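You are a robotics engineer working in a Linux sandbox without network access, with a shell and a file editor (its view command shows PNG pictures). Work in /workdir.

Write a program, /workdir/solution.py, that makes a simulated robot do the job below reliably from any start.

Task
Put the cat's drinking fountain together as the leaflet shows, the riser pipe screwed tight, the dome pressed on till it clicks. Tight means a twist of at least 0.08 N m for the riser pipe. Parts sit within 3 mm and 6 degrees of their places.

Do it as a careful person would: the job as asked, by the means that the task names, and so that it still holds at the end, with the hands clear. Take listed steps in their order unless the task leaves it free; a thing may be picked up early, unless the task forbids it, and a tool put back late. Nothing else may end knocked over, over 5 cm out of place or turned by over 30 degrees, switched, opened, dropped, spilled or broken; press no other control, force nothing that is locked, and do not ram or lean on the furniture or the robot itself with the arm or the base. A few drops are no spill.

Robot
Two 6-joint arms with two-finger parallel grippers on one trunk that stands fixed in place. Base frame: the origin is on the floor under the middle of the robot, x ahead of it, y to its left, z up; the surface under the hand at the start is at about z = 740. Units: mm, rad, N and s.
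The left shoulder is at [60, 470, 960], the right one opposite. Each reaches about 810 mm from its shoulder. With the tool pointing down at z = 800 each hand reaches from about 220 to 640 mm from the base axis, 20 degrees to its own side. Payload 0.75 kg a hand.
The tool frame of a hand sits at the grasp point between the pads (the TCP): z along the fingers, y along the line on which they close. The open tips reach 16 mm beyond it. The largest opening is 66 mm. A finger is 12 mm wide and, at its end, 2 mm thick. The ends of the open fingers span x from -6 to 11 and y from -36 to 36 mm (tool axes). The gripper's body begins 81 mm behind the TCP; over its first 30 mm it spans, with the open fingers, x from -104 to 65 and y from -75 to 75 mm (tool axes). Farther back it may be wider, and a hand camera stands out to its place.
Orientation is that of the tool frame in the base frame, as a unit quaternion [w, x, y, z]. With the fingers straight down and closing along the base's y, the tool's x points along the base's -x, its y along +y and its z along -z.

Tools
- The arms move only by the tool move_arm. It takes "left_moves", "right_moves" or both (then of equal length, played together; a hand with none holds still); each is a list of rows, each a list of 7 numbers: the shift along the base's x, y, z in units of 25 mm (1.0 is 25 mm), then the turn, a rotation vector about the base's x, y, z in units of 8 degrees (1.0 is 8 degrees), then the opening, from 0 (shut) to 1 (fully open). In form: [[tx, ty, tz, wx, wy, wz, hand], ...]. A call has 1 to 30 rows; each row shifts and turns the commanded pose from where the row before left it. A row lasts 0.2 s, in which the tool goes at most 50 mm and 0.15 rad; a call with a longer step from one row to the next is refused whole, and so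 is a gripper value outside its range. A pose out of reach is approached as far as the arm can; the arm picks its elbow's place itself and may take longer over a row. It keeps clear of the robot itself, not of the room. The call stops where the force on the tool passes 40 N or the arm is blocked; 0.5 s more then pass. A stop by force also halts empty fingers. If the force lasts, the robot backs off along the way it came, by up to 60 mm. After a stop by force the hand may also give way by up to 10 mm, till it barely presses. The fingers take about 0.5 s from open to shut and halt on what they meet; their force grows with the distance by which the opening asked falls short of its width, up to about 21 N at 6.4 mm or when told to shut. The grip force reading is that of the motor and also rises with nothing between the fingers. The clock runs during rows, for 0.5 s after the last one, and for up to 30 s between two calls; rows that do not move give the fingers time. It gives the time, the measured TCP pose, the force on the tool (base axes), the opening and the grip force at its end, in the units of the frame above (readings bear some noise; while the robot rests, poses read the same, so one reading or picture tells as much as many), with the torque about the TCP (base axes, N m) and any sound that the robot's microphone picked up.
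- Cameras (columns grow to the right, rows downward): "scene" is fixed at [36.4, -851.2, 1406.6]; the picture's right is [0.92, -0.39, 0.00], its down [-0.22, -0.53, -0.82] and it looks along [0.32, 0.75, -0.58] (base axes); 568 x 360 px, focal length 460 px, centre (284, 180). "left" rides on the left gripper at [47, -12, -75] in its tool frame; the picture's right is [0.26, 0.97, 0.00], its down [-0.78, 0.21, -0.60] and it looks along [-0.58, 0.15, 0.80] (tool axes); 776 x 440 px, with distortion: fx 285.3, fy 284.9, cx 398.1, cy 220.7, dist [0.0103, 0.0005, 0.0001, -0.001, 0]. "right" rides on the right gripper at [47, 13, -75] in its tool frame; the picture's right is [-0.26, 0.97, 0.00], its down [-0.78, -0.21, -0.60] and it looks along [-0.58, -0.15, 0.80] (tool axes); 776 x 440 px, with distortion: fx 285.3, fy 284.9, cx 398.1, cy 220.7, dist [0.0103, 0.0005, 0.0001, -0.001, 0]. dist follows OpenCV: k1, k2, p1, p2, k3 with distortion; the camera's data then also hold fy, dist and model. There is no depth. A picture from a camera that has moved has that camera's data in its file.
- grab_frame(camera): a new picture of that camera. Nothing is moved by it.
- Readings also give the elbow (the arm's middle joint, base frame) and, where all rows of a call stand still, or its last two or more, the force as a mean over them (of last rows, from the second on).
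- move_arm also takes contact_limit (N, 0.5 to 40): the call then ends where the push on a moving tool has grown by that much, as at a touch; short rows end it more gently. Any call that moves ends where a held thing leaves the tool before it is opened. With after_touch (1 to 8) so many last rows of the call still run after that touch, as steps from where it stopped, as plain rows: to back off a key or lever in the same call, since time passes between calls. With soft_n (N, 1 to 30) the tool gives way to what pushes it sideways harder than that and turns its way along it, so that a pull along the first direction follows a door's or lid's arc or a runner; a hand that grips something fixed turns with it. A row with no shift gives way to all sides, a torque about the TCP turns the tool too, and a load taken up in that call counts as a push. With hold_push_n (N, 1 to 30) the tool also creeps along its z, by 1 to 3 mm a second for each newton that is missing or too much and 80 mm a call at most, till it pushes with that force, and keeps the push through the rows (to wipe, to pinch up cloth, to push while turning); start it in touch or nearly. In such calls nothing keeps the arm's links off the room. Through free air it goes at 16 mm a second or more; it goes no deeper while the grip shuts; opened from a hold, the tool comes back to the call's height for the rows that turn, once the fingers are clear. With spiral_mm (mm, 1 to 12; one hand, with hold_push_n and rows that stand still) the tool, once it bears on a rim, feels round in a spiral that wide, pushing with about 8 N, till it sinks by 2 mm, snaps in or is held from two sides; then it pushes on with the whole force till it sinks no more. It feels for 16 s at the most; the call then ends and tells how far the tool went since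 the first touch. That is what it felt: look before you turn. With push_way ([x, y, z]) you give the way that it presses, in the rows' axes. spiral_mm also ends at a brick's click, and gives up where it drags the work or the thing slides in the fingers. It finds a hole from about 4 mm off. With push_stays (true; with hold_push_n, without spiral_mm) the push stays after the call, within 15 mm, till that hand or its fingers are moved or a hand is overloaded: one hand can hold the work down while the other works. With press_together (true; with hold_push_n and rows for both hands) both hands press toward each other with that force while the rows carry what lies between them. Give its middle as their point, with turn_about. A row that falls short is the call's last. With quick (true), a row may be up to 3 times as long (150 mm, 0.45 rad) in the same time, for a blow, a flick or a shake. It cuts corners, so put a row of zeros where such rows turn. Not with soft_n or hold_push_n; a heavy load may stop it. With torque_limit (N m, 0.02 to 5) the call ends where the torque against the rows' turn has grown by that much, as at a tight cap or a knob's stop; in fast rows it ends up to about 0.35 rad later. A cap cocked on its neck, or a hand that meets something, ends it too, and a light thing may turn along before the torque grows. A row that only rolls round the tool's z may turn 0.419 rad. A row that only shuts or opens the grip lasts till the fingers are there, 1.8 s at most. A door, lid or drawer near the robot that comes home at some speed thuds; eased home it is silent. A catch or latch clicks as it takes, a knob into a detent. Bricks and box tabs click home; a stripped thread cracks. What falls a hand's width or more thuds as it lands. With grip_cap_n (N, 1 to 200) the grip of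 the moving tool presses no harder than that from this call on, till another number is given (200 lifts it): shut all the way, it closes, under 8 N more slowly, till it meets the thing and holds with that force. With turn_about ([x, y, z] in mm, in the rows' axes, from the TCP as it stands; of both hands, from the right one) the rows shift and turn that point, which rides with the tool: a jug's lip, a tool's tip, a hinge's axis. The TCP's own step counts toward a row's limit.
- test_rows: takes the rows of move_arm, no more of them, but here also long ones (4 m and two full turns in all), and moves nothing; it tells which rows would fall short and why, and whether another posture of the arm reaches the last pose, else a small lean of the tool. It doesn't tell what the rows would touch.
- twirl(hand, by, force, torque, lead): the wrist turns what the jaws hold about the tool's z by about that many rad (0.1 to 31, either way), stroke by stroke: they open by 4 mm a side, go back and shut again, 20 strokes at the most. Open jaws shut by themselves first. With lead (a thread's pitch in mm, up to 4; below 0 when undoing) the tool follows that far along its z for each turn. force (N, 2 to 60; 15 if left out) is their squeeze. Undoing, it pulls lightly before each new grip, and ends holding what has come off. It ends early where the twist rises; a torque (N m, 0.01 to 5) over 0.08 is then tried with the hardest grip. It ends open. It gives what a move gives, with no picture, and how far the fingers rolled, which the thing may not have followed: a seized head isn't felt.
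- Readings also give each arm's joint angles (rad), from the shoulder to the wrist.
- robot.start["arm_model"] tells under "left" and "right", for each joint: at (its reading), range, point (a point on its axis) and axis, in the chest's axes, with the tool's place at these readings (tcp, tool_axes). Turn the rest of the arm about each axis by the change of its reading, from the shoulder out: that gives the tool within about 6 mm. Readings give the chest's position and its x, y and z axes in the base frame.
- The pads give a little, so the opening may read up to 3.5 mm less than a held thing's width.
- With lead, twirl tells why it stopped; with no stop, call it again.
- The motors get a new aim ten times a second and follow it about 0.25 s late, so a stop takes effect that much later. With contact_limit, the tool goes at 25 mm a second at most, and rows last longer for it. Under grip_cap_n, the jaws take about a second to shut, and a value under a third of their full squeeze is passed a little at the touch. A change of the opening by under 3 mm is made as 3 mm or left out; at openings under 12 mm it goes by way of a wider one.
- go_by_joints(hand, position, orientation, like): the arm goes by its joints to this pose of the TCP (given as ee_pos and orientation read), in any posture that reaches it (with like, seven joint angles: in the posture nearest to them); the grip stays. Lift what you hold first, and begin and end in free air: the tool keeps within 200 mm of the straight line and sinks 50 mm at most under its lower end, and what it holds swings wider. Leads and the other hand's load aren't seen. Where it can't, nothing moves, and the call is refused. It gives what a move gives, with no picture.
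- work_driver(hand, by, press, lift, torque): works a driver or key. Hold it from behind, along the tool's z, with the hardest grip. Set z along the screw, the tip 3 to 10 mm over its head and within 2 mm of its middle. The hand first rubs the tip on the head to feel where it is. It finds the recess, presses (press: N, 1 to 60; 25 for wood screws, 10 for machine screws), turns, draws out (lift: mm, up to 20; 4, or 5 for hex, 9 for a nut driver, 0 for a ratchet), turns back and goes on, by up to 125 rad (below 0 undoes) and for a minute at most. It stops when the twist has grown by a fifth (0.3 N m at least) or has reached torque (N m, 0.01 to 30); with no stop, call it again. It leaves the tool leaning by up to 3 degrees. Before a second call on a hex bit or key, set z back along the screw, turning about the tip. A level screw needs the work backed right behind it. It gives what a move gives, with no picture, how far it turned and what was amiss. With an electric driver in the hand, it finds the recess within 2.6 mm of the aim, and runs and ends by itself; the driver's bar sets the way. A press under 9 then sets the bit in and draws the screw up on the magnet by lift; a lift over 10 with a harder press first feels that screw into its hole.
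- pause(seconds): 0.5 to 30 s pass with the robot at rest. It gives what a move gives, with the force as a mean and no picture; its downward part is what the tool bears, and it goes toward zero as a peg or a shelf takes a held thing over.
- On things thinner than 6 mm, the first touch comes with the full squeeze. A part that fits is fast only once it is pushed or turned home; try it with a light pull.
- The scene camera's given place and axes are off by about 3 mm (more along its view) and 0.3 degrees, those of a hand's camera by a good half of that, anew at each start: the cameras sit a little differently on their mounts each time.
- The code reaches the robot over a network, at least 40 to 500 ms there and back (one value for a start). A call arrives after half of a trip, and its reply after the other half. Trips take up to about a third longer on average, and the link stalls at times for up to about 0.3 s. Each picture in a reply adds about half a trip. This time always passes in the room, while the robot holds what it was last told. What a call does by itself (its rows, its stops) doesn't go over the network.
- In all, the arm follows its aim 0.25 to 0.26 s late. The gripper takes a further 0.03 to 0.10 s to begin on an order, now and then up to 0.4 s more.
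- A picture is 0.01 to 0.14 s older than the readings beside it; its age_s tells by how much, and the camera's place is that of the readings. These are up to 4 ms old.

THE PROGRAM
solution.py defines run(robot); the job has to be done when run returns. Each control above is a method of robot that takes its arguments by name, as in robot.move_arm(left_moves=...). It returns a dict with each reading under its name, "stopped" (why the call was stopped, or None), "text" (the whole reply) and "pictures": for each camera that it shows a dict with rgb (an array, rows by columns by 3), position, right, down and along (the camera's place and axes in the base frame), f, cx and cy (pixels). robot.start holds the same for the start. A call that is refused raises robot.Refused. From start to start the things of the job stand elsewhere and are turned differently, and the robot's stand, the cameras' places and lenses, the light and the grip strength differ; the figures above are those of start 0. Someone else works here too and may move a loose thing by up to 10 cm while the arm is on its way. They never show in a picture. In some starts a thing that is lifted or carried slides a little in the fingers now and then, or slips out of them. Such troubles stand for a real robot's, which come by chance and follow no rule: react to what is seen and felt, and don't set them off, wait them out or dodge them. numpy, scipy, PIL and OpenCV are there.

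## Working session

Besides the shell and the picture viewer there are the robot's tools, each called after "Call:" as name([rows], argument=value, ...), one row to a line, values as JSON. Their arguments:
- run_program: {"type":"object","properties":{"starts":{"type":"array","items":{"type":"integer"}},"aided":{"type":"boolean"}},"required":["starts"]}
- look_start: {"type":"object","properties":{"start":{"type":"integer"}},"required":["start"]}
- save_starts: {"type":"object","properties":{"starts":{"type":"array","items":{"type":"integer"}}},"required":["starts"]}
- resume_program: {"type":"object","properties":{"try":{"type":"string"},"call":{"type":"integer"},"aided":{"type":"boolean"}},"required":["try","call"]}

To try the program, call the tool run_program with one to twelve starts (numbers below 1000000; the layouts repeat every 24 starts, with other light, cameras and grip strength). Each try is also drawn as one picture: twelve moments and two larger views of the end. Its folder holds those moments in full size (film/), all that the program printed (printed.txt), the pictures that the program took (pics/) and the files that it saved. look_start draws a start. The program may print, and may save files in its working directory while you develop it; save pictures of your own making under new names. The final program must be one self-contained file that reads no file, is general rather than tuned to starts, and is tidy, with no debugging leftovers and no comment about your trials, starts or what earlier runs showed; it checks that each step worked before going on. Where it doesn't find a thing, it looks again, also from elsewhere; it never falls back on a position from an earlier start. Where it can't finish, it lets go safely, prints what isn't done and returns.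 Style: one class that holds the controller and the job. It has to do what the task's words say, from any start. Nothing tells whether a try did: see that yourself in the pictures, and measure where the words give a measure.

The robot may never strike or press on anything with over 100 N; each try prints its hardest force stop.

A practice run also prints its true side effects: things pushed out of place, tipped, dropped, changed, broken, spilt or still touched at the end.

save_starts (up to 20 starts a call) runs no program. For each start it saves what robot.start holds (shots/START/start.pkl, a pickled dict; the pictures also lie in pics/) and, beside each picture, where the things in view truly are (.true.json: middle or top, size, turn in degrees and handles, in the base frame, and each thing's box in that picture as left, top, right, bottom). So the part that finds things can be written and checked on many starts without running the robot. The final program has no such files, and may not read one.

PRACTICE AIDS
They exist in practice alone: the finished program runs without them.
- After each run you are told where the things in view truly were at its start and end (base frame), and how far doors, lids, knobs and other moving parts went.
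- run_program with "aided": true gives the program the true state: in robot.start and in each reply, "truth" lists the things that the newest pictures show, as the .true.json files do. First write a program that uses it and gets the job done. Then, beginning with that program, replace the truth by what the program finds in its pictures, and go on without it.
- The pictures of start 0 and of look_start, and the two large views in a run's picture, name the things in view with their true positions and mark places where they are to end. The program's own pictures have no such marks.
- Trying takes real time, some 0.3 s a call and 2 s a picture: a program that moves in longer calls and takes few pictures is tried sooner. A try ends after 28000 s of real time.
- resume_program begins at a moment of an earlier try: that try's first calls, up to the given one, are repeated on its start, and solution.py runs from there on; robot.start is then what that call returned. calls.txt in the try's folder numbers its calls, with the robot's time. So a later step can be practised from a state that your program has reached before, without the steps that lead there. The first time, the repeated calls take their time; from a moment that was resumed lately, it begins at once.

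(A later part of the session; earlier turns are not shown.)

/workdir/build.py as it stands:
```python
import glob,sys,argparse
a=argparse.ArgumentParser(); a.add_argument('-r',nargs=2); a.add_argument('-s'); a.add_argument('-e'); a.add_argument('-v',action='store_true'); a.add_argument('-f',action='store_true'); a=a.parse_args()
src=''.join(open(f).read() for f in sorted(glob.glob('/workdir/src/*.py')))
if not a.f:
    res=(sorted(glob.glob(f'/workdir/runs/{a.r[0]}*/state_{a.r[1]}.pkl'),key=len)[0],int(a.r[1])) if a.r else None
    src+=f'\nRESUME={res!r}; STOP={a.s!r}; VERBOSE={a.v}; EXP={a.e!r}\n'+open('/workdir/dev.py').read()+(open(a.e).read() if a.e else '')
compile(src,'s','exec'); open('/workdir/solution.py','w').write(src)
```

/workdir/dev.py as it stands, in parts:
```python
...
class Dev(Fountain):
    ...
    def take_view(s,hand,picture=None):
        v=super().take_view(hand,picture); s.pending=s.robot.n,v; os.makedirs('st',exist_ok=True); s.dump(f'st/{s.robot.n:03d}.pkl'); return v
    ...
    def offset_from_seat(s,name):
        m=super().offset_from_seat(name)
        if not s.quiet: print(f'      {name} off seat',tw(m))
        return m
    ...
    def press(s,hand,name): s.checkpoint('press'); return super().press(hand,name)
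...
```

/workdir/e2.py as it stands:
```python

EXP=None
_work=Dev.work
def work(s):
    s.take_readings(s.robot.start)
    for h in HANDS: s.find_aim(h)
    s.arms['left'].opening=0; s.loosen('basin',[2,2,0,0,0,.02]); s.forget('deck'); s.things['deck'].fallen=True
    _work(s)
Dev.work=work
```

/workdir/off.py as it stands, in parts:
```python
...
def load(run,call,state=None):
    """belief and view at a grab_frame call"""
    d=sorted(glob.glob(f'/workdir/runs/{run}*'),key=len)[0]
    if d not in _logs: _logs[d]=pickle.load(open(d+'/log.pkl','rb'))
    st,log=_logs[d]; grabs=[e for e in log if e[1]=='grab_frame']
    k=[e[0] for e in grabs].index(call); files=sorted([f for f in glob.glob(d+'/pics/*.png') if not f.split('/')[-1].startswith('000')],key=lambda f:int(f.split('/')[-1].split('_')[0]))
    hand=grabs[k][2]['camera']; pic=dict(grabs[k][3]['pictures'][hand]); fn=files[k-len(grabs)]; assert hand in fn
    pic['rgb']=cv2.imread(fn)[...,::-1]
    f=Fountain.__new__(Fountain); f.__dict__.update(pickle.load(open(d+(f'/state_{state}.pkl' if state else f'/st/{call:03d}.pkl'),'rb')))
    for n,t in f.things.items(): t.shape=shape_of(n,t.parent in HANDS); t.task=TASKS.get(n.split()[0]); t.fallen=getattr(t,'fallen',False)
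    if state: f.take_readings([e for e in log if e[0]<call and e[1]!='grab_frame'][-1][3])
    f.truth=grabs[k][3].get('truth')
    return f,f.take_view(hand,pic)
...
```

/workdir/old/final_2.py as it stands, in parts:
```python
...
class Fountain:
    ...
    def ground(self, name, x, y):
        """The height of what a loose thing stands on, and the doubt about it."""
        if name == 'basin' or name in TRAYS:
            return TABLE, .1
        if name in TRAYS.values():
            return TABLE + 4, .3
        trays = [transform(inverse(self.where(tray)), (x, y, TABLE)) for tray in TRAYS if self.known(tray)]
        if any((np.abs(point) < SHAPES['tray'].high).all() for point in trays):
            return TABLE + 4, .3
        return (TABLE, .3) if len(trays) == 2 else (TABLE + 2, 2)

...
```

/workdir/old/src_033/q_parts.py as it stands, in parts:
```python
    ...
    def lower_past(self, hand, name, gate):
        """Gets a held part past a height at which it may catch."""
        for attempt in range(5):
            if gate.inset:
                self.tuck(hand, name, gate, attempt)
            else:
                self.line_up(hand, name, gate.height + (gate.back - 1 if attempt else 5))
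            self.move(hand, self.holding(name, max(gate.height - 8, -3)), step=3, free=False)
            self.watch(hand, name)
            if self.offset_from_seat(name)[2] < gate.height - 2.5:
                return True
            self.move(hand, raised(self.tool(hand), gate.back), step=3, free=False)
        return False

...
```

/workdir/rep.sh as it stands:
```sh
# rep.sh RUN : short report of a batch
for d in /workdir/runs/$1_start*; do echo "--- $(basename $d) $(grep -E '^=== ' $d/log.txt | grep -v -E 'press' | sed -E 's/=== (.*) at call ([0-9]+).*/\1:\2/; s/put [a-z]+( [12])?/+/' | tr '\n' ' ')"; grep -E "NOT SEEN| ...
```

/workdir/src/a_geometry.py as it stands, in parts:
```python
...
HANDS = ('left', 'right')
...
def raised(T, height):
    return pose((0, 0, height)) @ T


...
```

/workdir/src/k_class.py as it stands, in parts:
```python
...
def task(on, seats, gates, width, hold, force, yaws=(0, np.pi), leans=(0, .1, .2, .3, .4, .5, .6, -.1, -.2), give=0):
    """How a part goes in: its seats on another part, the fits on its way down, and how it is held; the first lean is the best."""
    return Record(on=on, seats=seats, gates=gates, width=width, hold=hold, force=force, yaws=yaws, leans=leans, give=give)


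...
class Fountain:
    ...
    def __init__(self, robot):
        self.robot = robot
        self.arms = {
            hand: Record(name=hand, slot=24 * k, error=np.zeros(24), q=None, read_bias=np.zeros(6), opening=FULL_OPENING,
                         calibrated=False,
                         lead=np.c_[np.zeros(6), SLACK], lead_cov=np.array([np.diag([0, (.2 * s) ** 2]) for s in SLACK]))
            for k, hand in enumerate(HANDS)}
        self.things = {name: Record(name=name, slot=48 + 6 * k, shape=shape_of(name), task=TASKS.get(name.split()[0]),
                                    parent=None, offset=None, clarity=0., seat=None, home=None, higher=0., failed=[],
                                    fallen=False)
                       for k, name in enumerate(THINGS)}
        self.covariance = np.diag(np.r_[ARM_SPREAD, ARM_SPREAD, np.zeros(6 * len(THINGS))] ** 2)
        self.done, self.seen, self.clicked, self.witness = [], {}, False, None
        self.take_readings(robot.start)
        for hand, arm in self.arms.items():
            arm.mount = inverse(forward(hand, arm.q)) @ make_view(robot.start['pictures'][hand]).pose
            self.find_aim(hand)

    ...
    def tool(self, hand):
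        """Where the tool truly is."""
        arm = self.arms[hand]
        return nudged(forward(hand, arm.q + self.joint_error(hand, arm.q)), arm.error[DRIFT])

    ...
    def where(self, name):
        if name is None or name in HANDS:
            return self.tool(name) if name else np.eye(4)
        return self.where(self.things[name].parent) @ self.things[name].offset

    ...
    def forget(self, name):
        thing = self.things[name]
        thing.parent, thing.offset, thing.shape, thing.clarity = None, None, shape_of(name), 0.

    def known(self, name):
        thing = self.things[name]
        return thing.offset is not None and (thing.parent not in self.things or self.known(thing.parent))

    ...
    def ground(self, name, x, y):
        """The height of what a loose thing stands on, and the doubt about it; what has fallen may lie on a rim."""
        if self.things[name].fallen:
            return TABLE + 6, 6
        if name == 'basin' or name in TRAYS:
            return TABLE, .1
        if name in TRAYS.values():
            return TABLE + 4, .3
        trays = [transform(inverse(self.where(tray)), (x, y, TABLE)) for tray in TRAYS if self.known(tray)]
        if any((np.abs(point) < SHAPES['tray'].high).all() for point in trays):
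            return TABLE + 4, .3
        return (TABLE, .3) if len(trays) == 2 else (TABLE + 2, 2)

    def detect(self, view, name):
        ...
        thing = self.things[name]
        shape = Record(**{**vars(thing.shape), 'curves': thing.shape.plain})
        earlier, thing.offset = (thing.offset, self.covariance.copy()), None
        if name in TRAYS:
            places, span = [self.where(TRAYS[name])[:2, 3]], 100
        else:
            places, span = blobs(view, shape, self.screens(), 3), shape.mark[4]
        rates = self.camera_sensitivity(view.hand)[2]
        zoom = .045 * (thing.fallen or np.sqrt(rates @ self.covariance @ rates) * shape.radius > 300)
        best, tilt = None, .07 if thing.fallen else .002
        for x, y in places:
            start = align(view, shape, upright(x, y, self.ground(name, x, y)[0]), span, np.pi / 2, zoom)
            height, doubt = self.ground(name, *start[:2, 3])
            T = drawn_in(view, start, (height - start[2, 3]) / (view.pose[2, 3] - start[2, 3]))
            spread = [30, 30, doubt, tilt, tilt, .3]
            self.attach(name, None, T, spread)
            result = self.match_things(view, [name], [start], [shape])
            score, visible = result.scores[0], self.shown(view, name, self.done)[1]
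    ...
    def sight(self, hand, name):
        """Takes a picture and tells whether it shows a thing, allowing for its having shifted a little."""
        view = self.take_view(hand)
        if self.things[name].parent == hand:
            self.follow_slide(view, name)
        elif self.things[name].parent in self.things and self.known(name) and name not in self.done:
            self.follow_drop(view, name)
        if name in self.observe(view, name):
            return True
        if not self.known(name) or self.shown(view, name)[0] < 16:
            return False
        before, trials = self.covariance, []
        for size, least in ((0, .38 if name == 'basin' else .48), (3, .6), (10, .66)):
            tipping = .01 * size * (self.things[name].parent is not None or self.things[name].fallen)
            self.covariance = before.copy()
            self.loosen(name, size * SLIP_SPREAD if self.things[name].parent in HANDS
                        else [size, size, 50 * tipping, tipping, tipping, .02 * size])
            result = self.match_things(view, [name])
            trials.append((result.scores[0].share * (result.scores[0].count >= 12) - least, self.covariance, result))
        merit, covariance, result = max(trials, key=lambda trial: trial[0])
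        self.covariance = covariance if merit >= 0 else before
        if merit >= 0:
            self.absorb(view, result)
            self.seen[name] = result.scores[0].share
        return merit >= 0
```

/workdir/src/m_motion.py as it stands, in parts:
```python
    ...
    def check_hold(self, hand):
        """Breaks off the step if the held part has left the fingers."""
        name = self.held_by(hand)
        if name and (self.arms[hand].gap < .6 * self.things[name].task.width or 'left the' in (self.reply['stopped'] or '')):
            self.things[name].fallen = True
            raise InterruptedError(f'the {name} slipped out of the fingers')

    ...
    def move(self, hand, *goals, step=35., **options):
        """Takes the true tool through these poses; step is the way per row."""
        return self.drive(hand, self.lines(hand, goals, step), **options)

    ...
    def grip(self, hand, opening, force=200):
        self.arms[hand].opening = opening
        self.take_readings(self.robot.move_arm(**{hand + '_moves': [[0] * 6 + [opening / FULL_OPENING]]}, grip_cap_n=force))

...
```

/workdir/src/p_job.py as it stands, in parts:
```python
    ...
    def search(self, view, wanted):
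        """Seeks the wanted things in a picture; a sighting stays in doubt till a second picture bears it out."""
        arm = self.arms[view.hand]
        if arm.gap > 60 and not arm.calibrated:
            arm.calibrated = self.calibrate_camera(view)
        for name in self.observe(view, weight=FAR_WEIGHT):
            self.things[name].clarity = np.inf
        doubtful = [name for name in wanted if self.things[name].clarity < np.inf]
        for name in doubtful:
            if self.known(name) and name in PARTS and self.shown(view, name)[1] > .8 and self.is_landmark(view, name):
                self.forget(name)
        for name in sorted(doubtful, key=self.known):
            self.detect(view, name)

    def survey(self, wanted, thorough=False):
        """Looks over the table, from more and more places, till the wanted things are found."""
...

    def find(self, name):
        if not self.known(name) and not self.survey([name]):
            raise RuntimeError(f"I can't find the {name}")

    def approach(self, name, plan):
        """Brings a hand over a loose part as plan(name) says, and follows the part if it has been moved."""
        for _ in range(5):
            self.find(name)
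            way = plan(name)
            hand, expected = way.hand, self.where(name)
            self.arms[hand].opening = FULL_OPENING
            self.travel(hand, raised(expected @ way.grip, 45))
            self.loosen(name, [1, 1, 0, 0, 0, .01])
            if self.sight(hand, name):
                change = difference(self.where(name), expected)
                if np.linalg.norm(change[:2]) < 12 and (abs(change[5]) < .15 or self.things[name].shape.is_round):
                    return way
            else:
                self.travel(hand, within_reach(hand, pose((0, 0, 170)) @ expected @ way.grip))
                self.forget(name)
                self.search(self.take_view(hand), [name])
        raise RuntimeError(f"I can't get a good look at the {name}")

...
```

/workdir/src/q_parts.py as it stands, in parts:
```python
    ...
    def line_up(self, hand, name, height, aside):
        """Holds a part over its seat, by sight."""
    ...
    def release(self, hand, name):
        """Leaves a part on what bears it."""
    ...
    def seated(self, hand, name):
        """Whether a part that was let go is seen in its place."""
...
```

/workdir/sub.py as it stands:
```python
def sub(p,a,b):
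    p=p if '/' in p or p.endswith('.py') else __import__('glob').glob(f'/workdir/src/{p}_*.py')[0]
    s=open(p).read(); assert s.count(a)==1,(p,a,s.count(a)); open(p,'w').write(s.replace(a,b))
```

```bash
cd /workdir; python - <<'E'
from sub import sub
sub('k',"seat=None, home=None, higher=0., failed=[],\n                                    fallen=False)","seat=None, home=None, higher=0., failed=[],\n                                    askew=False)")
sub('k','''        """The height of what a loose thing stands on, and the doubt about it; what has fallen may lie on a rim."""
        if self.things[name].fallen:
''','''        """The height of what a loose thing stands on, and the doubt about it."""
        if self.things[name].askew:
''')
sub('k',"zoom = .045 * (thing.fallen or","zoom = .045 * (thing.askew or")
sub('k',".07 if thing.fallen else",".07 if thing.askew else")
sub('k',"or self.things[name].fallen)","or self.things[name].askew)")
sub('m',"""            self.things[name].fallen = True\n""","")
sub('p','''    def find(self, name):
        if not self.known(name) and not self.survey([name]):
            raise RuntimeError(f"I can't find the {name}")
''','''    def find(self, name):
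        """Seeks a lost thing as standing level, and then as lying askew on a tray's rim or another part."""
        for askew in (False, name != 'basin'):
            if not self.known(name):
                self.things[name].askew = askew
                self.survey([name])
        if not self.known(name):
            raise RuntimeError(f"I can't find the {name}")
''')
sub('p','''        for _ in range(5):
            self.find(name)
            way = plan(name)''','''        for attempt in range(5):
            self.find(name)
            way = plan(name)''')
sub('p','''                self.forget(name)
                self.search(self.take_view(hand), [name])
        raise''','''                self.forget(name)
                self.things[name].askew = attempt > 1 and name != 'basin'
                self.search(self.take_view(hand), [name])
        raise''')
for fn in ('dev.py','off.py'):
    s=open(fn).read().replace("t.fallen=getattr(t,'fallen',False)","t.askew=getattr(t,'askew',False)"); open(fn,'w').write(s)
s=open('e2.py').read().replace("; s.things['deck'].fallen=True",""); open('e2.py','w').write(s)
E
grep -n 'fallen\|askew' src/*.py | cut -c1-170; python build.py -r 053_start140 260 -e e2.py -s 'filter 2'
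```

```text
src/k_class.py:81:                                    askew=False)
src/k_class.py:279:        if self.things[name].askew:
src/k_class.py:302:        zoom = .045 * (thing.askew or np.sqrt(rates @ self.covariance @ rates) * shape.radius > 300)
src/k_class.py:303:        best, tilt = None, .07 if thing.askew else .002
src/k_class.py:365:            tipping = .01 * size * (self.things[name].parent is not None or self.things[name].askew)
src/p_job.py:35:        """Seeks a lost thing as standing level, and then as lying askew on a tray's rim or another part."""
src/p_job.py:36:        for askew in (False, name != 'basin'):
src/p_job.py:38:                self.things[name].askew = askew
src/p_job.py:59:                self.things[name].askew = attempt > 1 and name != 'basin'
```

Call:
resume_program(try="052_start140", call=256, aided=true)

```text
start 140: the program ran to its end; ended at 769 s after 91 calls; force stops 0; side effects: none; picture: runs/055_start140/film.png
truly, at the start (base frame, mm): fountain basin middle [526.0, -66.0, 771.0], turned -77.0 degrees; water pump middle [477.0, 124.0, 764.0], turned -83.0 degrees; foam block middle [422.0, 164.0, 759.0], turned -143.0 degrees; foam block middle [409.0, 107.0, 759.0], turned -85.0 degrees; filter deck middle [596.0, 205.0, 752.0], turned -91.0 degrees; carbon filter middle [445.0, 300.0, 751.0], turned -94.0 degrees; carbon filter middle [445.0, 223.0, 751.0], turned -88.0 degrees; drinking dish middle [610.0, -388.0, 757.0], turned -93.0 degrees; spacer middle [251.0, -370.0, 751.0], turned -150.0 degrees; cascade saucer middle [461.0, -309.0, 753.0], turned -93.0 degrees; riser pipe middle [432.0, -402.0, 791.0], turned -93.0 degrees; bubbler dome middle [450.0, -473.0, 755.0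], turned -93.0 degrees; dish tray middle [545.0, -385.0, 749.0], turned -93.0 degrees; filter tray middle [528.0, 206.0, 745.0], turned -91.0 degrees
truly, at the end (base frame, mm): fountain basin middle [306.0, -5.0, 771.0], turned -38.0 degrees; filter deck middle [306.0, -5.0, 790.0], turned 142.0 degrees; carbon filter middle [445.0, 300.0, 751.0], turned -94.0 degrees; carbon filter middle [445.0, 223.0, 751.0], turned -88.0 degrees; drinking dish middle [610.0, -388.0, 757.0], turned -93.0 degrees; spacer middle [251.0, -370.0, 751.0], turned -150.0 degrees; cascade saucer middle [461.0, -309.0, 753.0], turned -93.0 degrees; riser pipe middle [306.0, -5.0, 826.0], turned 145.0 degrees; bubbler dome middle [450.0, -473.0, 755.0], turned -93.0 degrees; dish tray middle [545.0, -385.0, 749.0], turned -93.0 degrees; filter tray middle [528.0, 206.0, 745.0], turned -91.0 degrees
done up to ['pipe']
```

```bash
cd /workdir; cat runs/055_start140/printed.txt; grep -v -E '^\s+\[[0-9]+\] (left|right) at' runs/055_start140/log.txt | cut -c1-190 | head -70; grep -E ' at \[' runs/055_start140/log.txt | cut -c1-150 | head -5
```

```text
done up to ['pipe']
=== deck at call 260, t 568.2
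   [262] left saw filter 1:98/0.91 filter 2:98/0.91 S 0 cam [ 0.  -0.1 -0.1 -0.   0.  -0. ]
   [264] left saw filter 1:79/0.89 filter 2:75/0.88 S 1 cam [ 0.1  0.1 -0.1  0.  -0.   0. ]
   [266] left saw filter 1:78/1.00 filter 2:77/0.99 S 0 cam [0.  0.2 0.  0.  0.  0. ]
   [268] left saw filter 1:97/0.94 filter 2:108/0.93 pipe:38/0.92 S 1 cam [ 0.1  0.1 -0.1 -0.  -0.   0. ]
   [271] right saw basin:23/0.65 dish:210/0.89 saucer:69/1.00 spacer:52/0.96 S 1 cam [ 0.3  0.2  0.1  0.  -0.   0. ]
   [273] right saw basin:45/0.56 saucer:23/1.00 dome:33/0.94 S 4 cam [ 0.3  0.  -0.6 -0.1 -0.  -0. ]
   [275] right saw dish:192/0.78 saucer:74/1.00 dome:30/0.77 S 8 cam [ 0.  -0.4 -0.5 -0.  -0.   0. ]
   [277] right saw basin:124/0.57 dish:177/0.77 saucer:66/0.97 pipe:39/0.95 S 6 cam [0.2 0.1 0.  0.1 0.  0. ]
   [280] left saw pipe:39/0.87 S 1 cam [-0.1 -0.   0.3 -0.1 -0.  -0. ]
   [286] left saw filter 1:118/0.98 filter 2:82/1.00 S 1 cam [-0.1  0.3  0.  -0.   0.  -0. ]
   [288] left saw filter 1:131/1.00 filter 2:143/1.00 S 1 cam [ 0.1  0.2 -0.1 -0.   0.   0. ]
   [290] left saw filter 1:82/0.99 filter 2:90/0.98 pipe:44/0.91 S 2 cam [ 0.1 -0.1  0.1 -0.  -0.1 -0. ]
   [293] right saw basin:50/0.74 pipe:41/0.88 spacer:52/0.98 S 1 cam [-0.1 -0.1  0.1 -0.   0.   0. ]
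   [295] right saw dish:381/0.90 S 8 cam [-0.5 -0.   0.2 -0.  -0.   0. ]
   [297] right saw dish:285/0.84 dome:36/0.92 spacer:55/0.89 S 1 cam [ 0.2 -0.1 -0.  -0.  -0.  -0. ]
   [299] right saw dish:344/0.80 saucer:76/0.99 dome:44/0.86 S 2 cam [-0.1 -0.  -0.3 -0.1 -0.  -0. ]
   [301] right saw saucer:90/1.00 dome:33/0.91 S 1 cam [ 0.1  0.1 -0.1  0.  -0.   0. ]
   [303] right saw saucer:57/0.95 filter 2:71/0.93 pipe:41/0.90 S 3 cam [ 0.2  0.7 -0.2  0.   0.   0. ]
   [306] left saw filter 1:98/0.91 filter 2:98/0.91 S 0 cam [ 0.   0.  -0.1  0.   0.  -0. ]
   [308] left saw filter 1:78/0.88 filter 2:75/0.87 S 0 cam [ 0.1 -0.  -0.1  0.  -0.  -0. ]
   [310] left saw filter 1:76/1.00 filter 2:76/1.00 S 1 cam [ 0.1  0.2 -0.   0.   0.   0. ]
   [312] left saw filter 1:95/0.94 filter 2:108/0.93 pipe:39/0.92 S 1 cam [ 0.1  0.2 -0.  -0.  -0.  -0. ]
   [315] right saw dish:208/0.88 saucer:69/1.00 spacer:51/0.94 S 1 cam [ 0.   0.  -0.1 -0.   0.  -0. ]
   [317] right saw saucer:28/1.00 dome:32/0.94 S 0 cam [ 0.   0.1 -0.   0.  -0.  -0. ]
   [319] right saw dish:192/0.81 saucer:73/1.00 dome:30/0.73 S 9 cam [-0.1 -0.2 -0.5  0.  -0.   0. ]
   [321] right saw basin:120/0.62 dish:183/0.80 saucer:65/0.97 pipe:39/0.90 S 4 cam [ 0.3  0.2  0.1  0.  -0.   0. ]
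   [324] left saw pipe:39/0.87 S 0 cam [-0.   0.   0.2 -0.  -0.  -0. ]
   [330] left saw filter 1:120/0.94 filter 2:84/1.00 S 1 cam [-0.2  0.3  0.1 -0.   0.  -0. ]
   [332] left saw filter 1:131/1.00 filter 2:145/1.00 S 0 cam [ 0.1  0.1 -0.1 -0.   0.  -0. ]
   [334] left saw filter 1:82/0.98 filter 2:90/1.00 pipe:44/0.91 S 1 cam [ 0.1 -0.1  0.1 -0.  -0.  -0. ]
   [337] right saw basin:51/0.73 pipe:40/0.90 spacer:53/0.94 S 1 cam [-0.   0.  -0.1 -0.   0.   0. ]
   [339] right saw dish:380/0.89 S 6 cam [-0.4  0.   0.4 -0.  -0.   0. ]
   [341] right saw dish:284/0.85 dome:36/0.94 spacer:58/0.91 S 1 cam [ 0.2 -0.   0.1 -0.  -0.  -0. ]
   [343] right saw dish:352/0.82 saucer:81/0.99 dome:43/0.81 S 2 cam [ 0.  -0.  -0.3 -0.1 -0.  -0.1]
   [345] right saw saucer:90/1.00 dome:33/0.91 S 1 cam [ 0.   0.2 -0.   0.  -0.   0. ]
   [347] right saw saucer:57/0.98 filter 2:71/0.92 pipe:41/0.88 S 3 cam [-0.1  0.5 -0.3  0.   0.1 -0. ]
I can't find the deck
   [348] left grip 66.0 gap 66.1 0.0
   [350] right grip 66.0 gap 66.1 0.0
Not done: deck, filter 1, filter 2, dish, spacer, saucer, dome
      truth foam 2 [280.0, 16.0, 761.0] [746.0, 776.0] -38.0 0 err [1.1 0.6 0. ] 0.6
      truth pipe [306.0, -5.0, 826.0] [778.0, 873.0] 145.0 0 err [2.9 0.7 0.5] 87.6
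=== end at call 351, t 769.1
[ 17.1  -5.4   5.  -30.9  -4.9 -48.2   0.    0.2  -1.1   0.1  -0.8   0.    2.1   0.1  -0.2   0.8   0.2  -0.1   0.   -0.    0.   -0.   -0.   -0. ] [-8.6 -3.7  3.   3.6 -5.2 -6.5  5.8  9.3  6.
[ 23.1   3.   -7.5 -41.9 -32.  -34.8   0.   -0.2  -1.1   2.2  -1.2   0.   -0.8  -1.   -0.4   0.1  -1.9   0.1  -0.    0.   -0.    0.    0.   -0. ] [-2.3  0.8  1.2  0.7 -4.4 -2.6  3.8 10.6  7.
   [261] left at [294.3 269.2 994.6] miss [-5.6 -0.8 -5.4 -0.6 -0.1 -0.4] gap 66.1 F [4.7, -4.2, 0.5] t 573.8 
   [263] left at [371.8 271.  997.4] miss [ 1.8  1.  -2.6 -0.   0.7  0.2] gap 0.0 F [-6.3, 2.8, -2.6] t 577.0 
   [265] left at [489.  270.4 989.9] miss [-1.   0.5 -0.1 -0.   0.  -0.1] gap 0.0 F [-9.1, 3.2, -2.4] t 580.2 
   [267] left at [380.5  91.1 980.5] miss [0.5 1.2 0.5 0.  0.  0.3] gap 65.5 F [-6.2, 10.0, -2.9] t 584.2 
   [269] left at [290.4 401.6 992.5] miss [ 0.4  1.6  2.5 -0.  -0.6 -0.3] gap 65.5 F [4.8, -1.7, 1.6] t 589.0 
```

View /workdir/runs/055_start140/film.png

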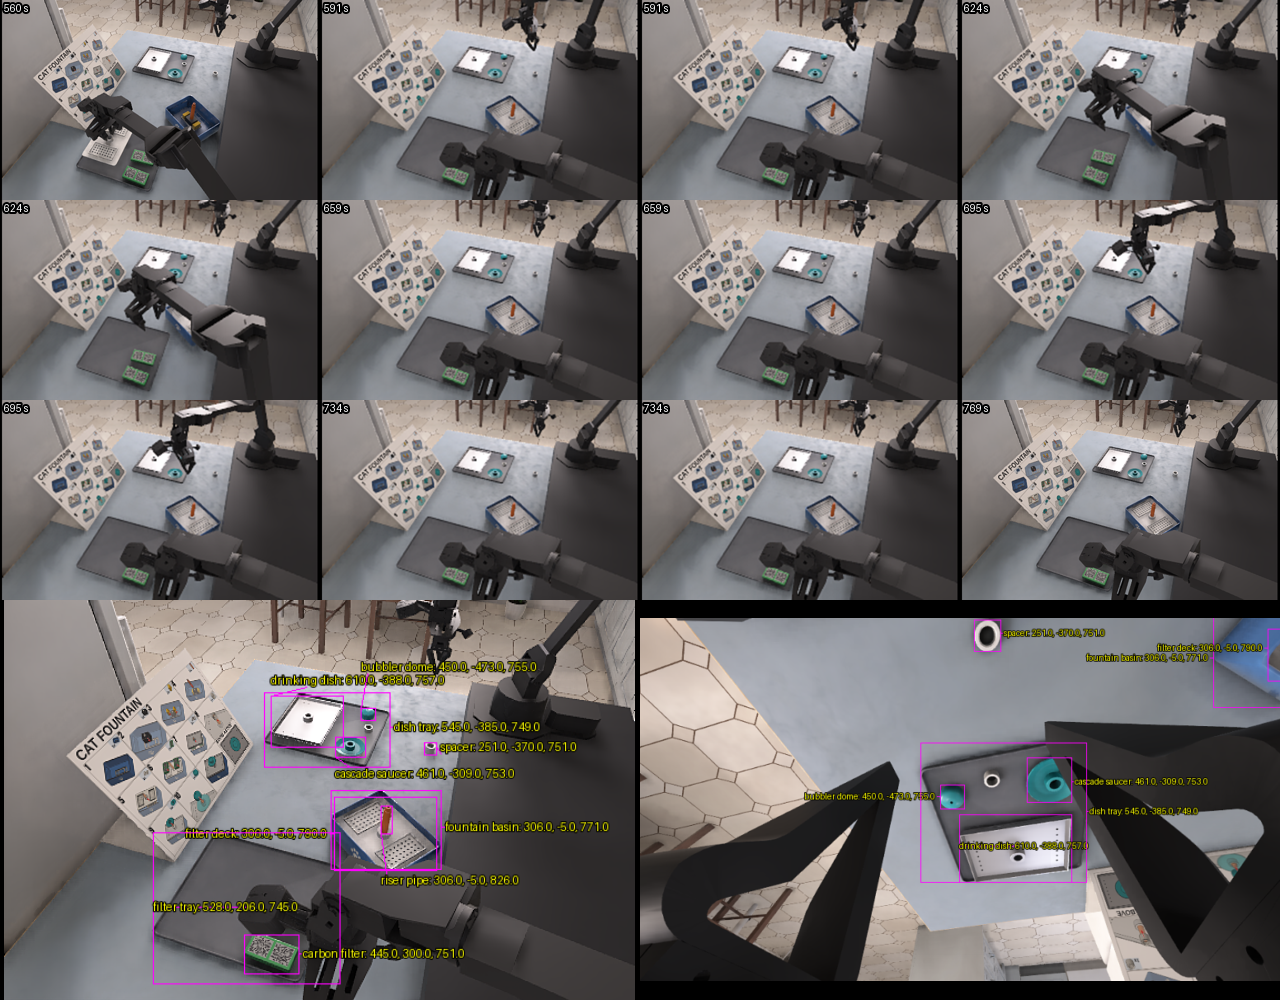

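```bash
cd /workdir; python - <<'E'
from sub import sub
sub('q','''    def fit_in(self, name):''','''    def leave(self, hand, name):
        """Lets a part go, and the dome is pressed home; tells whether it is then in its place."""
        self.release(hand, name)
        if not self.seated(hand, name):
            return False
        if name == 'dome' and not self.clicked:
            self.press(hand, name)
            return self.seated(hand, name) and self.clicked
        return True

    def fit_in(self, name):''')
sub('q','''        self.release(hand, name)
        if not self.seated(hand, name):
            return False
        if name == 'dome' and not self.clicked:
            self.press(hand, name)
            return self.seated(hand, name) and self.clicked
        return tight
''','''        return self.leave(hand, name) and tight
''')
sub('q','''"""Lets a part go, and the dome is pressed home; tells whether it is then in its place."""''','''"""Lets a part go and, if it is the dome, presses it home; tells whether it is then in its place."""''')
sub('q','''        """Goes at a part till it is fitted; one that slips or is out of reach is sought anew."""
        for _ in range(4):''','''        """Goes at a part till it is fitted; one that slips is sought on its seat if it was over it, or else anew."""
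        for _ in range(5):''')
sub('q','''                print(setback)
                self.forget(name)
        raise RuntimeError(f"I can't fit''','''                print(setback)
                hand = self.things[name].parent
                if hand not in HANDS or np.linalg.norm(self.offset_from_seat(name)[:2]) > 10:
                    self.forget(name)
                elif self.leave(hand, name) and name != 'pipe':
                    return
        raise RuntimeError(f"I can't fit''')
E
cat > e3.py <<'E'

EXP=None
_lp=Dev.lower_past; dropped=set()
def lower_past(s,hand,name,gate):
    t=s.things[name]
    if name not in dropped and name!='pipe' and gate is t.task.gates[-1]:
        dropped.add(name); s.line_up(hand,name,gate.height+2,np.zeros(2)); print('TEST RELEASE',name)
        s.grip(hand,t.task.width+8); keep=t.parent,t.offset; t.parent,t.offset=None,s.where(name)
        s.move(hand,raised(s.tool(hand),22),step=8); s.grip(hand,0,t.task.force); t.parent,t.offset=keep
        s.check_hold(hand); print('NO SLIP NOTICED'); raise InterruptedError('test')
    return _lp(s,hand,name,gate)
Dev.lower_past=lower_past
E
python build.py -e e3.py
```

```text
(no output)
```

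Call:
run_program(starts=[140,124,131], aided=true)

```text
start 140: the program ran to its end; ended at 743 s after 404 calls; force stops 0; side effects: none; picture: runs/056_start140/film.png
truly, at the start (base frame, mm): fountain basin middle [526.0, -66.0, 771.0], turned -77.0 degrees; water pump middle [477.0, 124.0, 764.0], turned -83.0 degrees; foam block middle [422.0, 164.0, 759.0], turned -143.0 degrees; foam block middle [409.0, 107.0, 759.0], turned -85.0 degrees; filter deck middle [596.0, 205.0, 752.0], turned -91.0 degrees; carbon filter middle [445.0, 300.0, 751.0], turned -94.0 degrees; carbon filter middle [445.0, 223.0, 751.0], turned -88.0 degrees; drinking dish middle [610.0, -388.0, 757.0], turned -93.0 degrees; spacer middle [251.0, -370.0, 751.0], turned -150.0 degrees; cascade saucer middle [461.0, -309.0, 753.0], turned -93.0 degrees; riser pipe middle [432.0, -402.0, 791.0], turned -93.0 degrees; bubbler dome middle [450.0, -473.0, 755.0], turned -93.0 degrees; dish tray middle [545.0, -385.0, 749.0], turned -93.0 degrees; filter tray middle [528.0, 206.0, 745.0], turned -91.0 degrees
truly, at the end (base frame, mm): fountain basin middle [308.0, -8.0, 771.0], turned -42.0 degrees; water pump middle [313.0, -2.0, 770.0], turned -42.0 degrees; foam block middle [283.0, 14.0, 761.0], turned 138.0 degrees; foam block middle [334.0, -31.0, 761.0], turned -41.0 degrees; filter deck middle [596.0, 205.0, 752.0], turned -91.0 degrees; carbon filter middle [445.0, 300.0, 751.0], turned -94.0 degrees; carbon filter middle [445.0, 223.0, 751.0], turned -88.0 degrees; drinking dish middle [609.0, -388.0, 757.0], turned -93.0 degrees; spacer middle [251.0, -370.0, 751.0], turned -150.0 degrees; cascade saucer middle [461.0, -309.0, 753.0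], turned -93.0 degrees; riser pipe middle [346.0, 0.0, 796.0], turned -10.0 degrees; bubbler dome middle [450.0, -473.0, 755.0], turned -93.0 degrees; dish tray middle [545.0, -385.0, 749.0], turned -93.0 degrees; filter tray middle [528.0, 206.0, 745.0], turned -91.0 degrees
done up to ['foam 2']

start 124: the program ran to its end; ended at 976 s after 544 calls; force stops 0; side effects: none; picture: runs/056_start124/film.png
truly, at the start (base frame, mm): fountain basin middle [587.0, -96.0, 771.0], turned 0.0 degrees; water pump middle [535.0, 124.0, 764.0], turned -82.0 degrees; foam block middle [521.0, 249.0, 759.0], turned 106.0 degrees; foam block middle [467.0, 107.0, 759.0], turned -84.0 degrees; filter deck middle [653.0, 207.0, 752.0], turned -90.0 degrees; carbon filter middle [502.0, 300.0, 751.0], turned -93.0 degrees; carbon filter middle [359.0, 166.0, 747.0], turned -19.0 degrees; drinking dish middle [650.0, -373.0, 757.0], turned -90.0 degrees; spacer middle [533.0, -403.0, 755.0], turned -90.0 degrees; cascade saucer middle [498.0, -301.0, 753.0], turned -90.0 degrees; riser pipe middle [473.0, -395.0, 791.0], turned -90.0 degrees; bubbler dome middle [495.0, -465.0, 755.0], turned -90.0 degrees; filter tray middle [585.0, 207.0, 745.0], turned -90.0 degrees; dish tray middle [585.0, -373.0, 749.0], turned -90.0 degrees
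truly, at the end (base frame, mm): fountain basin middle [346.0, -7.0, 771.0], turned -11.0 degrees; filter deck middle [347.0, -7.0, 790.0], turned 169.0 degrees; carbon filter middle [401.0, -17.0, 794.0], turned 169.0 degrees; carbon filter middle [293.0, 4.0, 794.0], turned -11.0 degrees; drinking dish middle [347.0, -7.0, 809.0], turned -11.0 degrees; spacer middle [347.0, -6.0, 833.0], turned -35.0 degrees; cascade saucer middle [347.0, -6.0, 853.0], turned -49.0 degrees; riser pipe middle [347.0, -7.0, 826.0], turned 149.0 degrees; bubbler dome middle [347.0, -7.0, 874.0], turned -100.0 degrees; dish tray middle [585.0, -373.0, 749.0], turned -90.0 degrees; filter tray middle [585.0, 207.0, 745.0], turned -90.0 degrees
done up to ['dome']

start 131: the program ran to its end; ended at 1053 s after 585 calls; force stops 0; side effects: none; picture: runs/056_start131/film.png
truly, at the start (base frame, mm): fountain basin middle [555.0, 20.0, 771.0], turned 53.0 degrees; water pump middle [485.0, 224.0, 764.0], turned -82.0 degrees; foam block middle [417.0, 308.0, 759.0], turned 12.0 degrees; foam block middle [417.0, 207.0, 759.0], turned -84.0 degrees; filter deck middle [603.0, 307.0, 752.0], turned -90.0 degrees; carbon filter middle [343.0, 397.0, 747.0], turned -156.0 degrees; carbon filter middle [278.0, 253.0, 747.0], turned -20.0 degrees; drinking dish middle [600.0, -273.0, 757.0], turned -90.0 degrees; spacer middle [483.0, -303.0, 755.0], turned -90.0 degrees; cascade saucer middle [448.0, -201.0, 753.0], turned -90.0 degrees; riser pipe middle [423.0, -295.0, 791.0], turned -90.0 degrees; bubbler dome middle [445.0, -365.0, 755.0], turned -90.0 degrees
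truly, at the end (base frame, mm): fountain basin middle [328.0, 3.0, 771.0], turned 49.0 degrees; filter deck middle [328.0, 4.0, 790.0], turned -130.0 degrees; carbon filter middle [363.0, 46.0, 795.0], turned -130.0 degrees; carbon filter middle [293.0, -38.0, 794.0], turned -130.0 degrees; drinking dish middle [328.0, 5.0, 809.0], turned -131.0 degrees; spacer middle [328.0, 4.0, 833.0], turned -48.0 degrees; cascade saucer middle [328.0, 3.0, 853.0], turned -62.0 degrees; riser pipe middle [328.0, 4.0, 826.0], turned 134.0 degrees; bubbler dome middle [328.0, 4.0, 874.0], turned -103.0 degrees; filter tray middle [535.0, 307.0, 745.0], turned -90.0 degrees; dish tray middle [535.0, -273.0, 749.0], turned -90.0 degrees
done up to ['dome']
```

```bash
cd /workdir; python build.py -f
for d in runs/056_*; do echo "--- $d"; grep -E "^===|TEST|NO SLIP|slipped|NOT SEEN|can't|Error|Traceback" $d/log.txt | sed -E 's/ at call ([0-9]+).*/:\1/; s/=== //; s/ out of the fingers//' | tr '\n' ';' | sed 's/  */ /g'; echo; done; sed -n '/TEST RELEASE pump/,/=== put foam 1/p' runs/056_start140/log.txt | cut -c1-170 | head -70
```

```text
--- runs/056_start124
basin:18;pump:29;put pump:41;TEST RELEASE pump;the pump slipped;foam 1:54;put foam 1:63;TEST RELEASE foam 1;the foam 1 slipped; [76] NOT SEEN foam 1; [78] NOT SEEN foam 1;put foam 1:106;foam 2:121;put foam 2:134;TEST RELEASE foam 2;the foam 2 slipped; [145] NOT SEEN foam 2; [147] NOT SEEN foam 2; [152] NOT SEEN foam 2;put foam 2:163;pipe:177;put pipe:188;deck:267;put deck:279;TEST RELEASE deck;the deck slipped;filter 1:303;put filter 1:314;TEST RELEASE filter 1;the filter 1 slipped;put filter 1:340;filter 2:356;put filter 2:367;TEST RELEASE filter 2;the filter 2 slipped;dish:380;put dish:394;TEST RELEASE dish;the dish slipped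;spacer:420;put spacer:429;TEST RELEASE spacer;the spacer slipped; [444] NOT SEEN spacer;put spacer:461;saucer:479;put saucer:488;TEST RELEASE saucer;the saucer slipped;dome:507;put dome:516;TEST RELEASE dome;the dome slipped;press:531;end:544;
--- runs/056_start131
basin:36; [61] move_arm None ["left hand out of reach, approached as far as the arm can: row 1 (row 1: the arm can't take that pose from this posture; short by 0.0 mm and 0.052 rad)"];pump:65;put pump:76;TEST RELEASE pump;the pump slipped;put pump:105;foam 1:119;put foam 1:134;TEST RELEASE foam 1;the foam 1 slipped; [148] NOT SEEN foam 1; [150] NOT SEEN foam 1;put foam 1:167;foam 2:182;put foam 2:195;TEST RELEASE foam 2;the foam 2 slipped; [209] NOT SEEN foam 2; [211] NOT SEEN foam 2;put foam 2:226;pipe:242;put pipe:251;deck:328;put deck:342;TEST RELEASE deck;the deck slipped;filter 1:374;put filter 1:385;TEST RELEASE filter 1;the filter 1 slipped;filter 2:402;put filter 2:415;TEST RELEASE filter 2;the filter 2 slipped;put filter 2:441;dish:455;put dish:467;TEST RELEASE dish;the dish slipped; [489] NOT SEEN dish;spacer:491;put spacer:500;TEST RELEASE spacer;the spacer slipped;saucer:521;put saucer:530;TEST RELEASE saucer;the saucer slipped;dome:545;put dome:556;TEST RELEASE dome;the dome slipped;press:573;end:585;
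--- runs/056_start140
basin:31; [41] move_arm None ["right hand out of reach, approached as far as the arm can: row 1 (row 1: the arm can't take that pose from this posture; short by 0.0 mm and 0.07 rad)"];pump:57;put pump:70;TEST RELEASE pump;the pump slipped;foam 1:83;put foam 1:92;TEST RELEASE foam 1;the foam 1 slipped;put foam 1:124; [140] NOT SEEN foam 1; [165] NOT SEEN foam 1;foam 2:170;put foam 2:183;TEST RELEASE foam 2;the foam 2 slipped; [200] NOT SEEN foam 2; [202] NOT SEEN foam 2;put foam 2:223;pipe:238;put pipe:248; [285] move_arm None ["right hand out of reach, approached as far as the arm can: row 2 (row 2: the arm can't take that pose from this posture; short by 7.0 mm and 0.052 rad)"]; [287] move_arm None ["right hand out of reach, approached as far as the arm can: row 2 (row 2: the arm can't take that pose from this posture; short by 11.0 mm and 0.07 rad)"]; [289] move_arm None ["right hand out of reach, approached as far as the arm can: row 2 (row 2: the arm can't take that pose from this posture; short by 6.0 mm and 0.052 rad)"]; [292] move_arm None ["right hand out of reach, approached as far as the arm can: row 2 (row 2: the arm can't take that pose from this posture; short by 8.0 mm and 0.07 rad)"]; [294] move_arm None ["right hand out of reach, approached as far as the arm can: row 2 (row 2: the arm can't take that pose from this posture; short by 6.0 mm and 0.07 rad)"]; [296] move_arm None ["right hand out of reach, approached as far as the arm can: row 2 (row 2: the arm can't take that pose from this posture; short by 6.0 mm and 0.07 rad)"]; [298] move_arm None ["right hand out of reach, approached as far as the arm can: row 2 (row 2: the arm can't take that pose from this posture; short by 6.0 mm and 0.052 rad)"]; [303] move_arm None ["right hand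 out of reach, approached as far as the arm can: row 4 (row 4: the arm can't take that pose from this posture; short by 4.0 mm and 0.017 rad)"]; [307] move_arm None ["right hand out of reach, approached as far as the arm can: row 4 (row 4: the arm can't take that pose from this posture; short by 5.0 mm and 0.035 rad)"]; [308] move_arm None ["right hand out of reach, approached as far as the arm can: row 2 (row 2: the arm can't take that pose from this posture; short by 5.0 mm and 0.07 rad)"]; [310] move_arm None ["right hand out of reach, approached as far as the arm can: row 2 (row 2: the arm can't take that pose from this posture; short by 16.0 mm and 0.07 rad)"]; [311] NOT SEEN pipe;I can't find the pipe;end:404;
TEST RELEASE pump
   [77] left grip 44 gap 44.3 0.0
   [78] left at [312.4  -6.5 808. ] miss [ 0.1 -0.  -1.2  0.3  0.2  0. ] gap 44.3 F [0.6, -1.8, -4.0] t 177.7 
   [79] left grip 0 gap 0.0 21.7
the pump slipped out of the fingers
      pump off seat [-0.2  1.  31.3  0.4  0.   0.3]
   [80] left grip 43 gap 42.8 0.1
   [81] left at [313.   -8.  854.2] miss [-0.5  0.9 -2.   0.2  0.1 -0. ] gap 42.8 F [0.2, -0.7, -4.1] t 182.2 
   [82] left at [312.9  -7.6 877.3] miss [-0.1  0.4 -1.9  0.1  0.  -0. ] gap 65.9 F [-0.5, 0.0, -3.7] t 183.8 
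   [83] left saw basin:233/0.86 deck:34/0.76 saucer:33/0.91 filter 2:29/1.00 foam 1:31/1.00 foam 2:32/1.00 pump:86/0.84 S 4 cam [ 0.2 -0.1 -0.1  0.  -0.   0. ]
      pump off seat [-0.2 -0.1  1.  -0.6 -0.3  0.1]
      truth basin [308.0, -8.0, 771.0] [740.0, 802.0] -42.0 0 err [ 2.8  1.5 -0.1] 0.8
      truth pump [308.0, -7.0, 766.0] [746.0, 787.0] -42.0 0 err [ 2.6  0.5 -0.1] 0.9
      truth foam 1 [422.0, 164.0, 759.0] [744.0, 774.0] -143.0 0 err [1.4 2.8 0.4] 0.7
=== foam 1 at call 83, t 183.8
   plan foam 1 left cost 24 lean 0.0 seat [34.5  0.   6. ] 0.0 room 11.0 5.6
   plan foam 1 left cost 24 lean 0.0 seat [34.5  0.   6. ] 0.0 room 11.0 5.6
   [84] left at [426.  169.  820.7] miss [-0.3 -0.3  0.6  0.1 -0.2 -0. ] gap 65.9 F [1.1, -0.6, 2.5] t 189.9 
   [85] left saw deck:220/0.93 filter 1:66/1.00 filter 2:168/0.93 foam 1:55/1.00 foam 2:19/1.00 S 4 cam [-0.7  0.6 -0.4 -0.  -0.   0. ]
   [86] left at [426.4 169.  789.9] miss [-0.1 -0.2  0.5  0.2 -0.1 -0. ] gap 49.0 F [0.8, -1.6, 1.8] t 192.4 
   [87] left saw deck:178/0.89 filter 1:42/1.00 filter 2:144/0.97 foam 1:71/0.99 foam 2:25/1.00 S 2 cam [-0.2  0.1  0.2 -0.  -0.   0. ]
   [88] left at [425.6 169.3 775.7] miss [-0.8  0.1  0.3  0.3  0.2  0.2] gap 49.0 F [-0.1, -0.7, 2.9] t 194.9 
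   [89] left grip 0 gap 26.5 9.3
   [90] left at [425.5 169.3 798.8] miss [ 1.1 -0.6  0.1 -0.1 -0.1  0. ] gap 25.9 F [0.2, 0.2, -3.8] t 199.6 
   [91] left at [425.8 168.8 828.9] miss [ 0.3 -0.5  0.1  0.   0.  -0.1] gap 25.9 F [0.4, 0.8, -5.0] t 201.6 
   [92] left saw deck:77/0.90 filter 2:82/0.93 foam 1:40/0.93 foam 2:19/1.00 S 4 cam [-0.3  0.1  0.2 -0.   0.   0. ]
      truth basin [308.0, -8.0, 771.0] [740.0, 802.0] -42.0 0 err [ 2.8  1.8 -0.1] 0.8
      truth pump [308.0, -7.0, 766.0] [746.0, 787.0] -42.0 0 err [ 2.5  0.7 -0.1] 0.9
      truth foam 1 [423.0, 164.0, 814.0] [799.0, 830.0] -143.0 0 err [1.4 2.4 1. ] 0.8
=== put foam 1 at call 92, t 201.6
```

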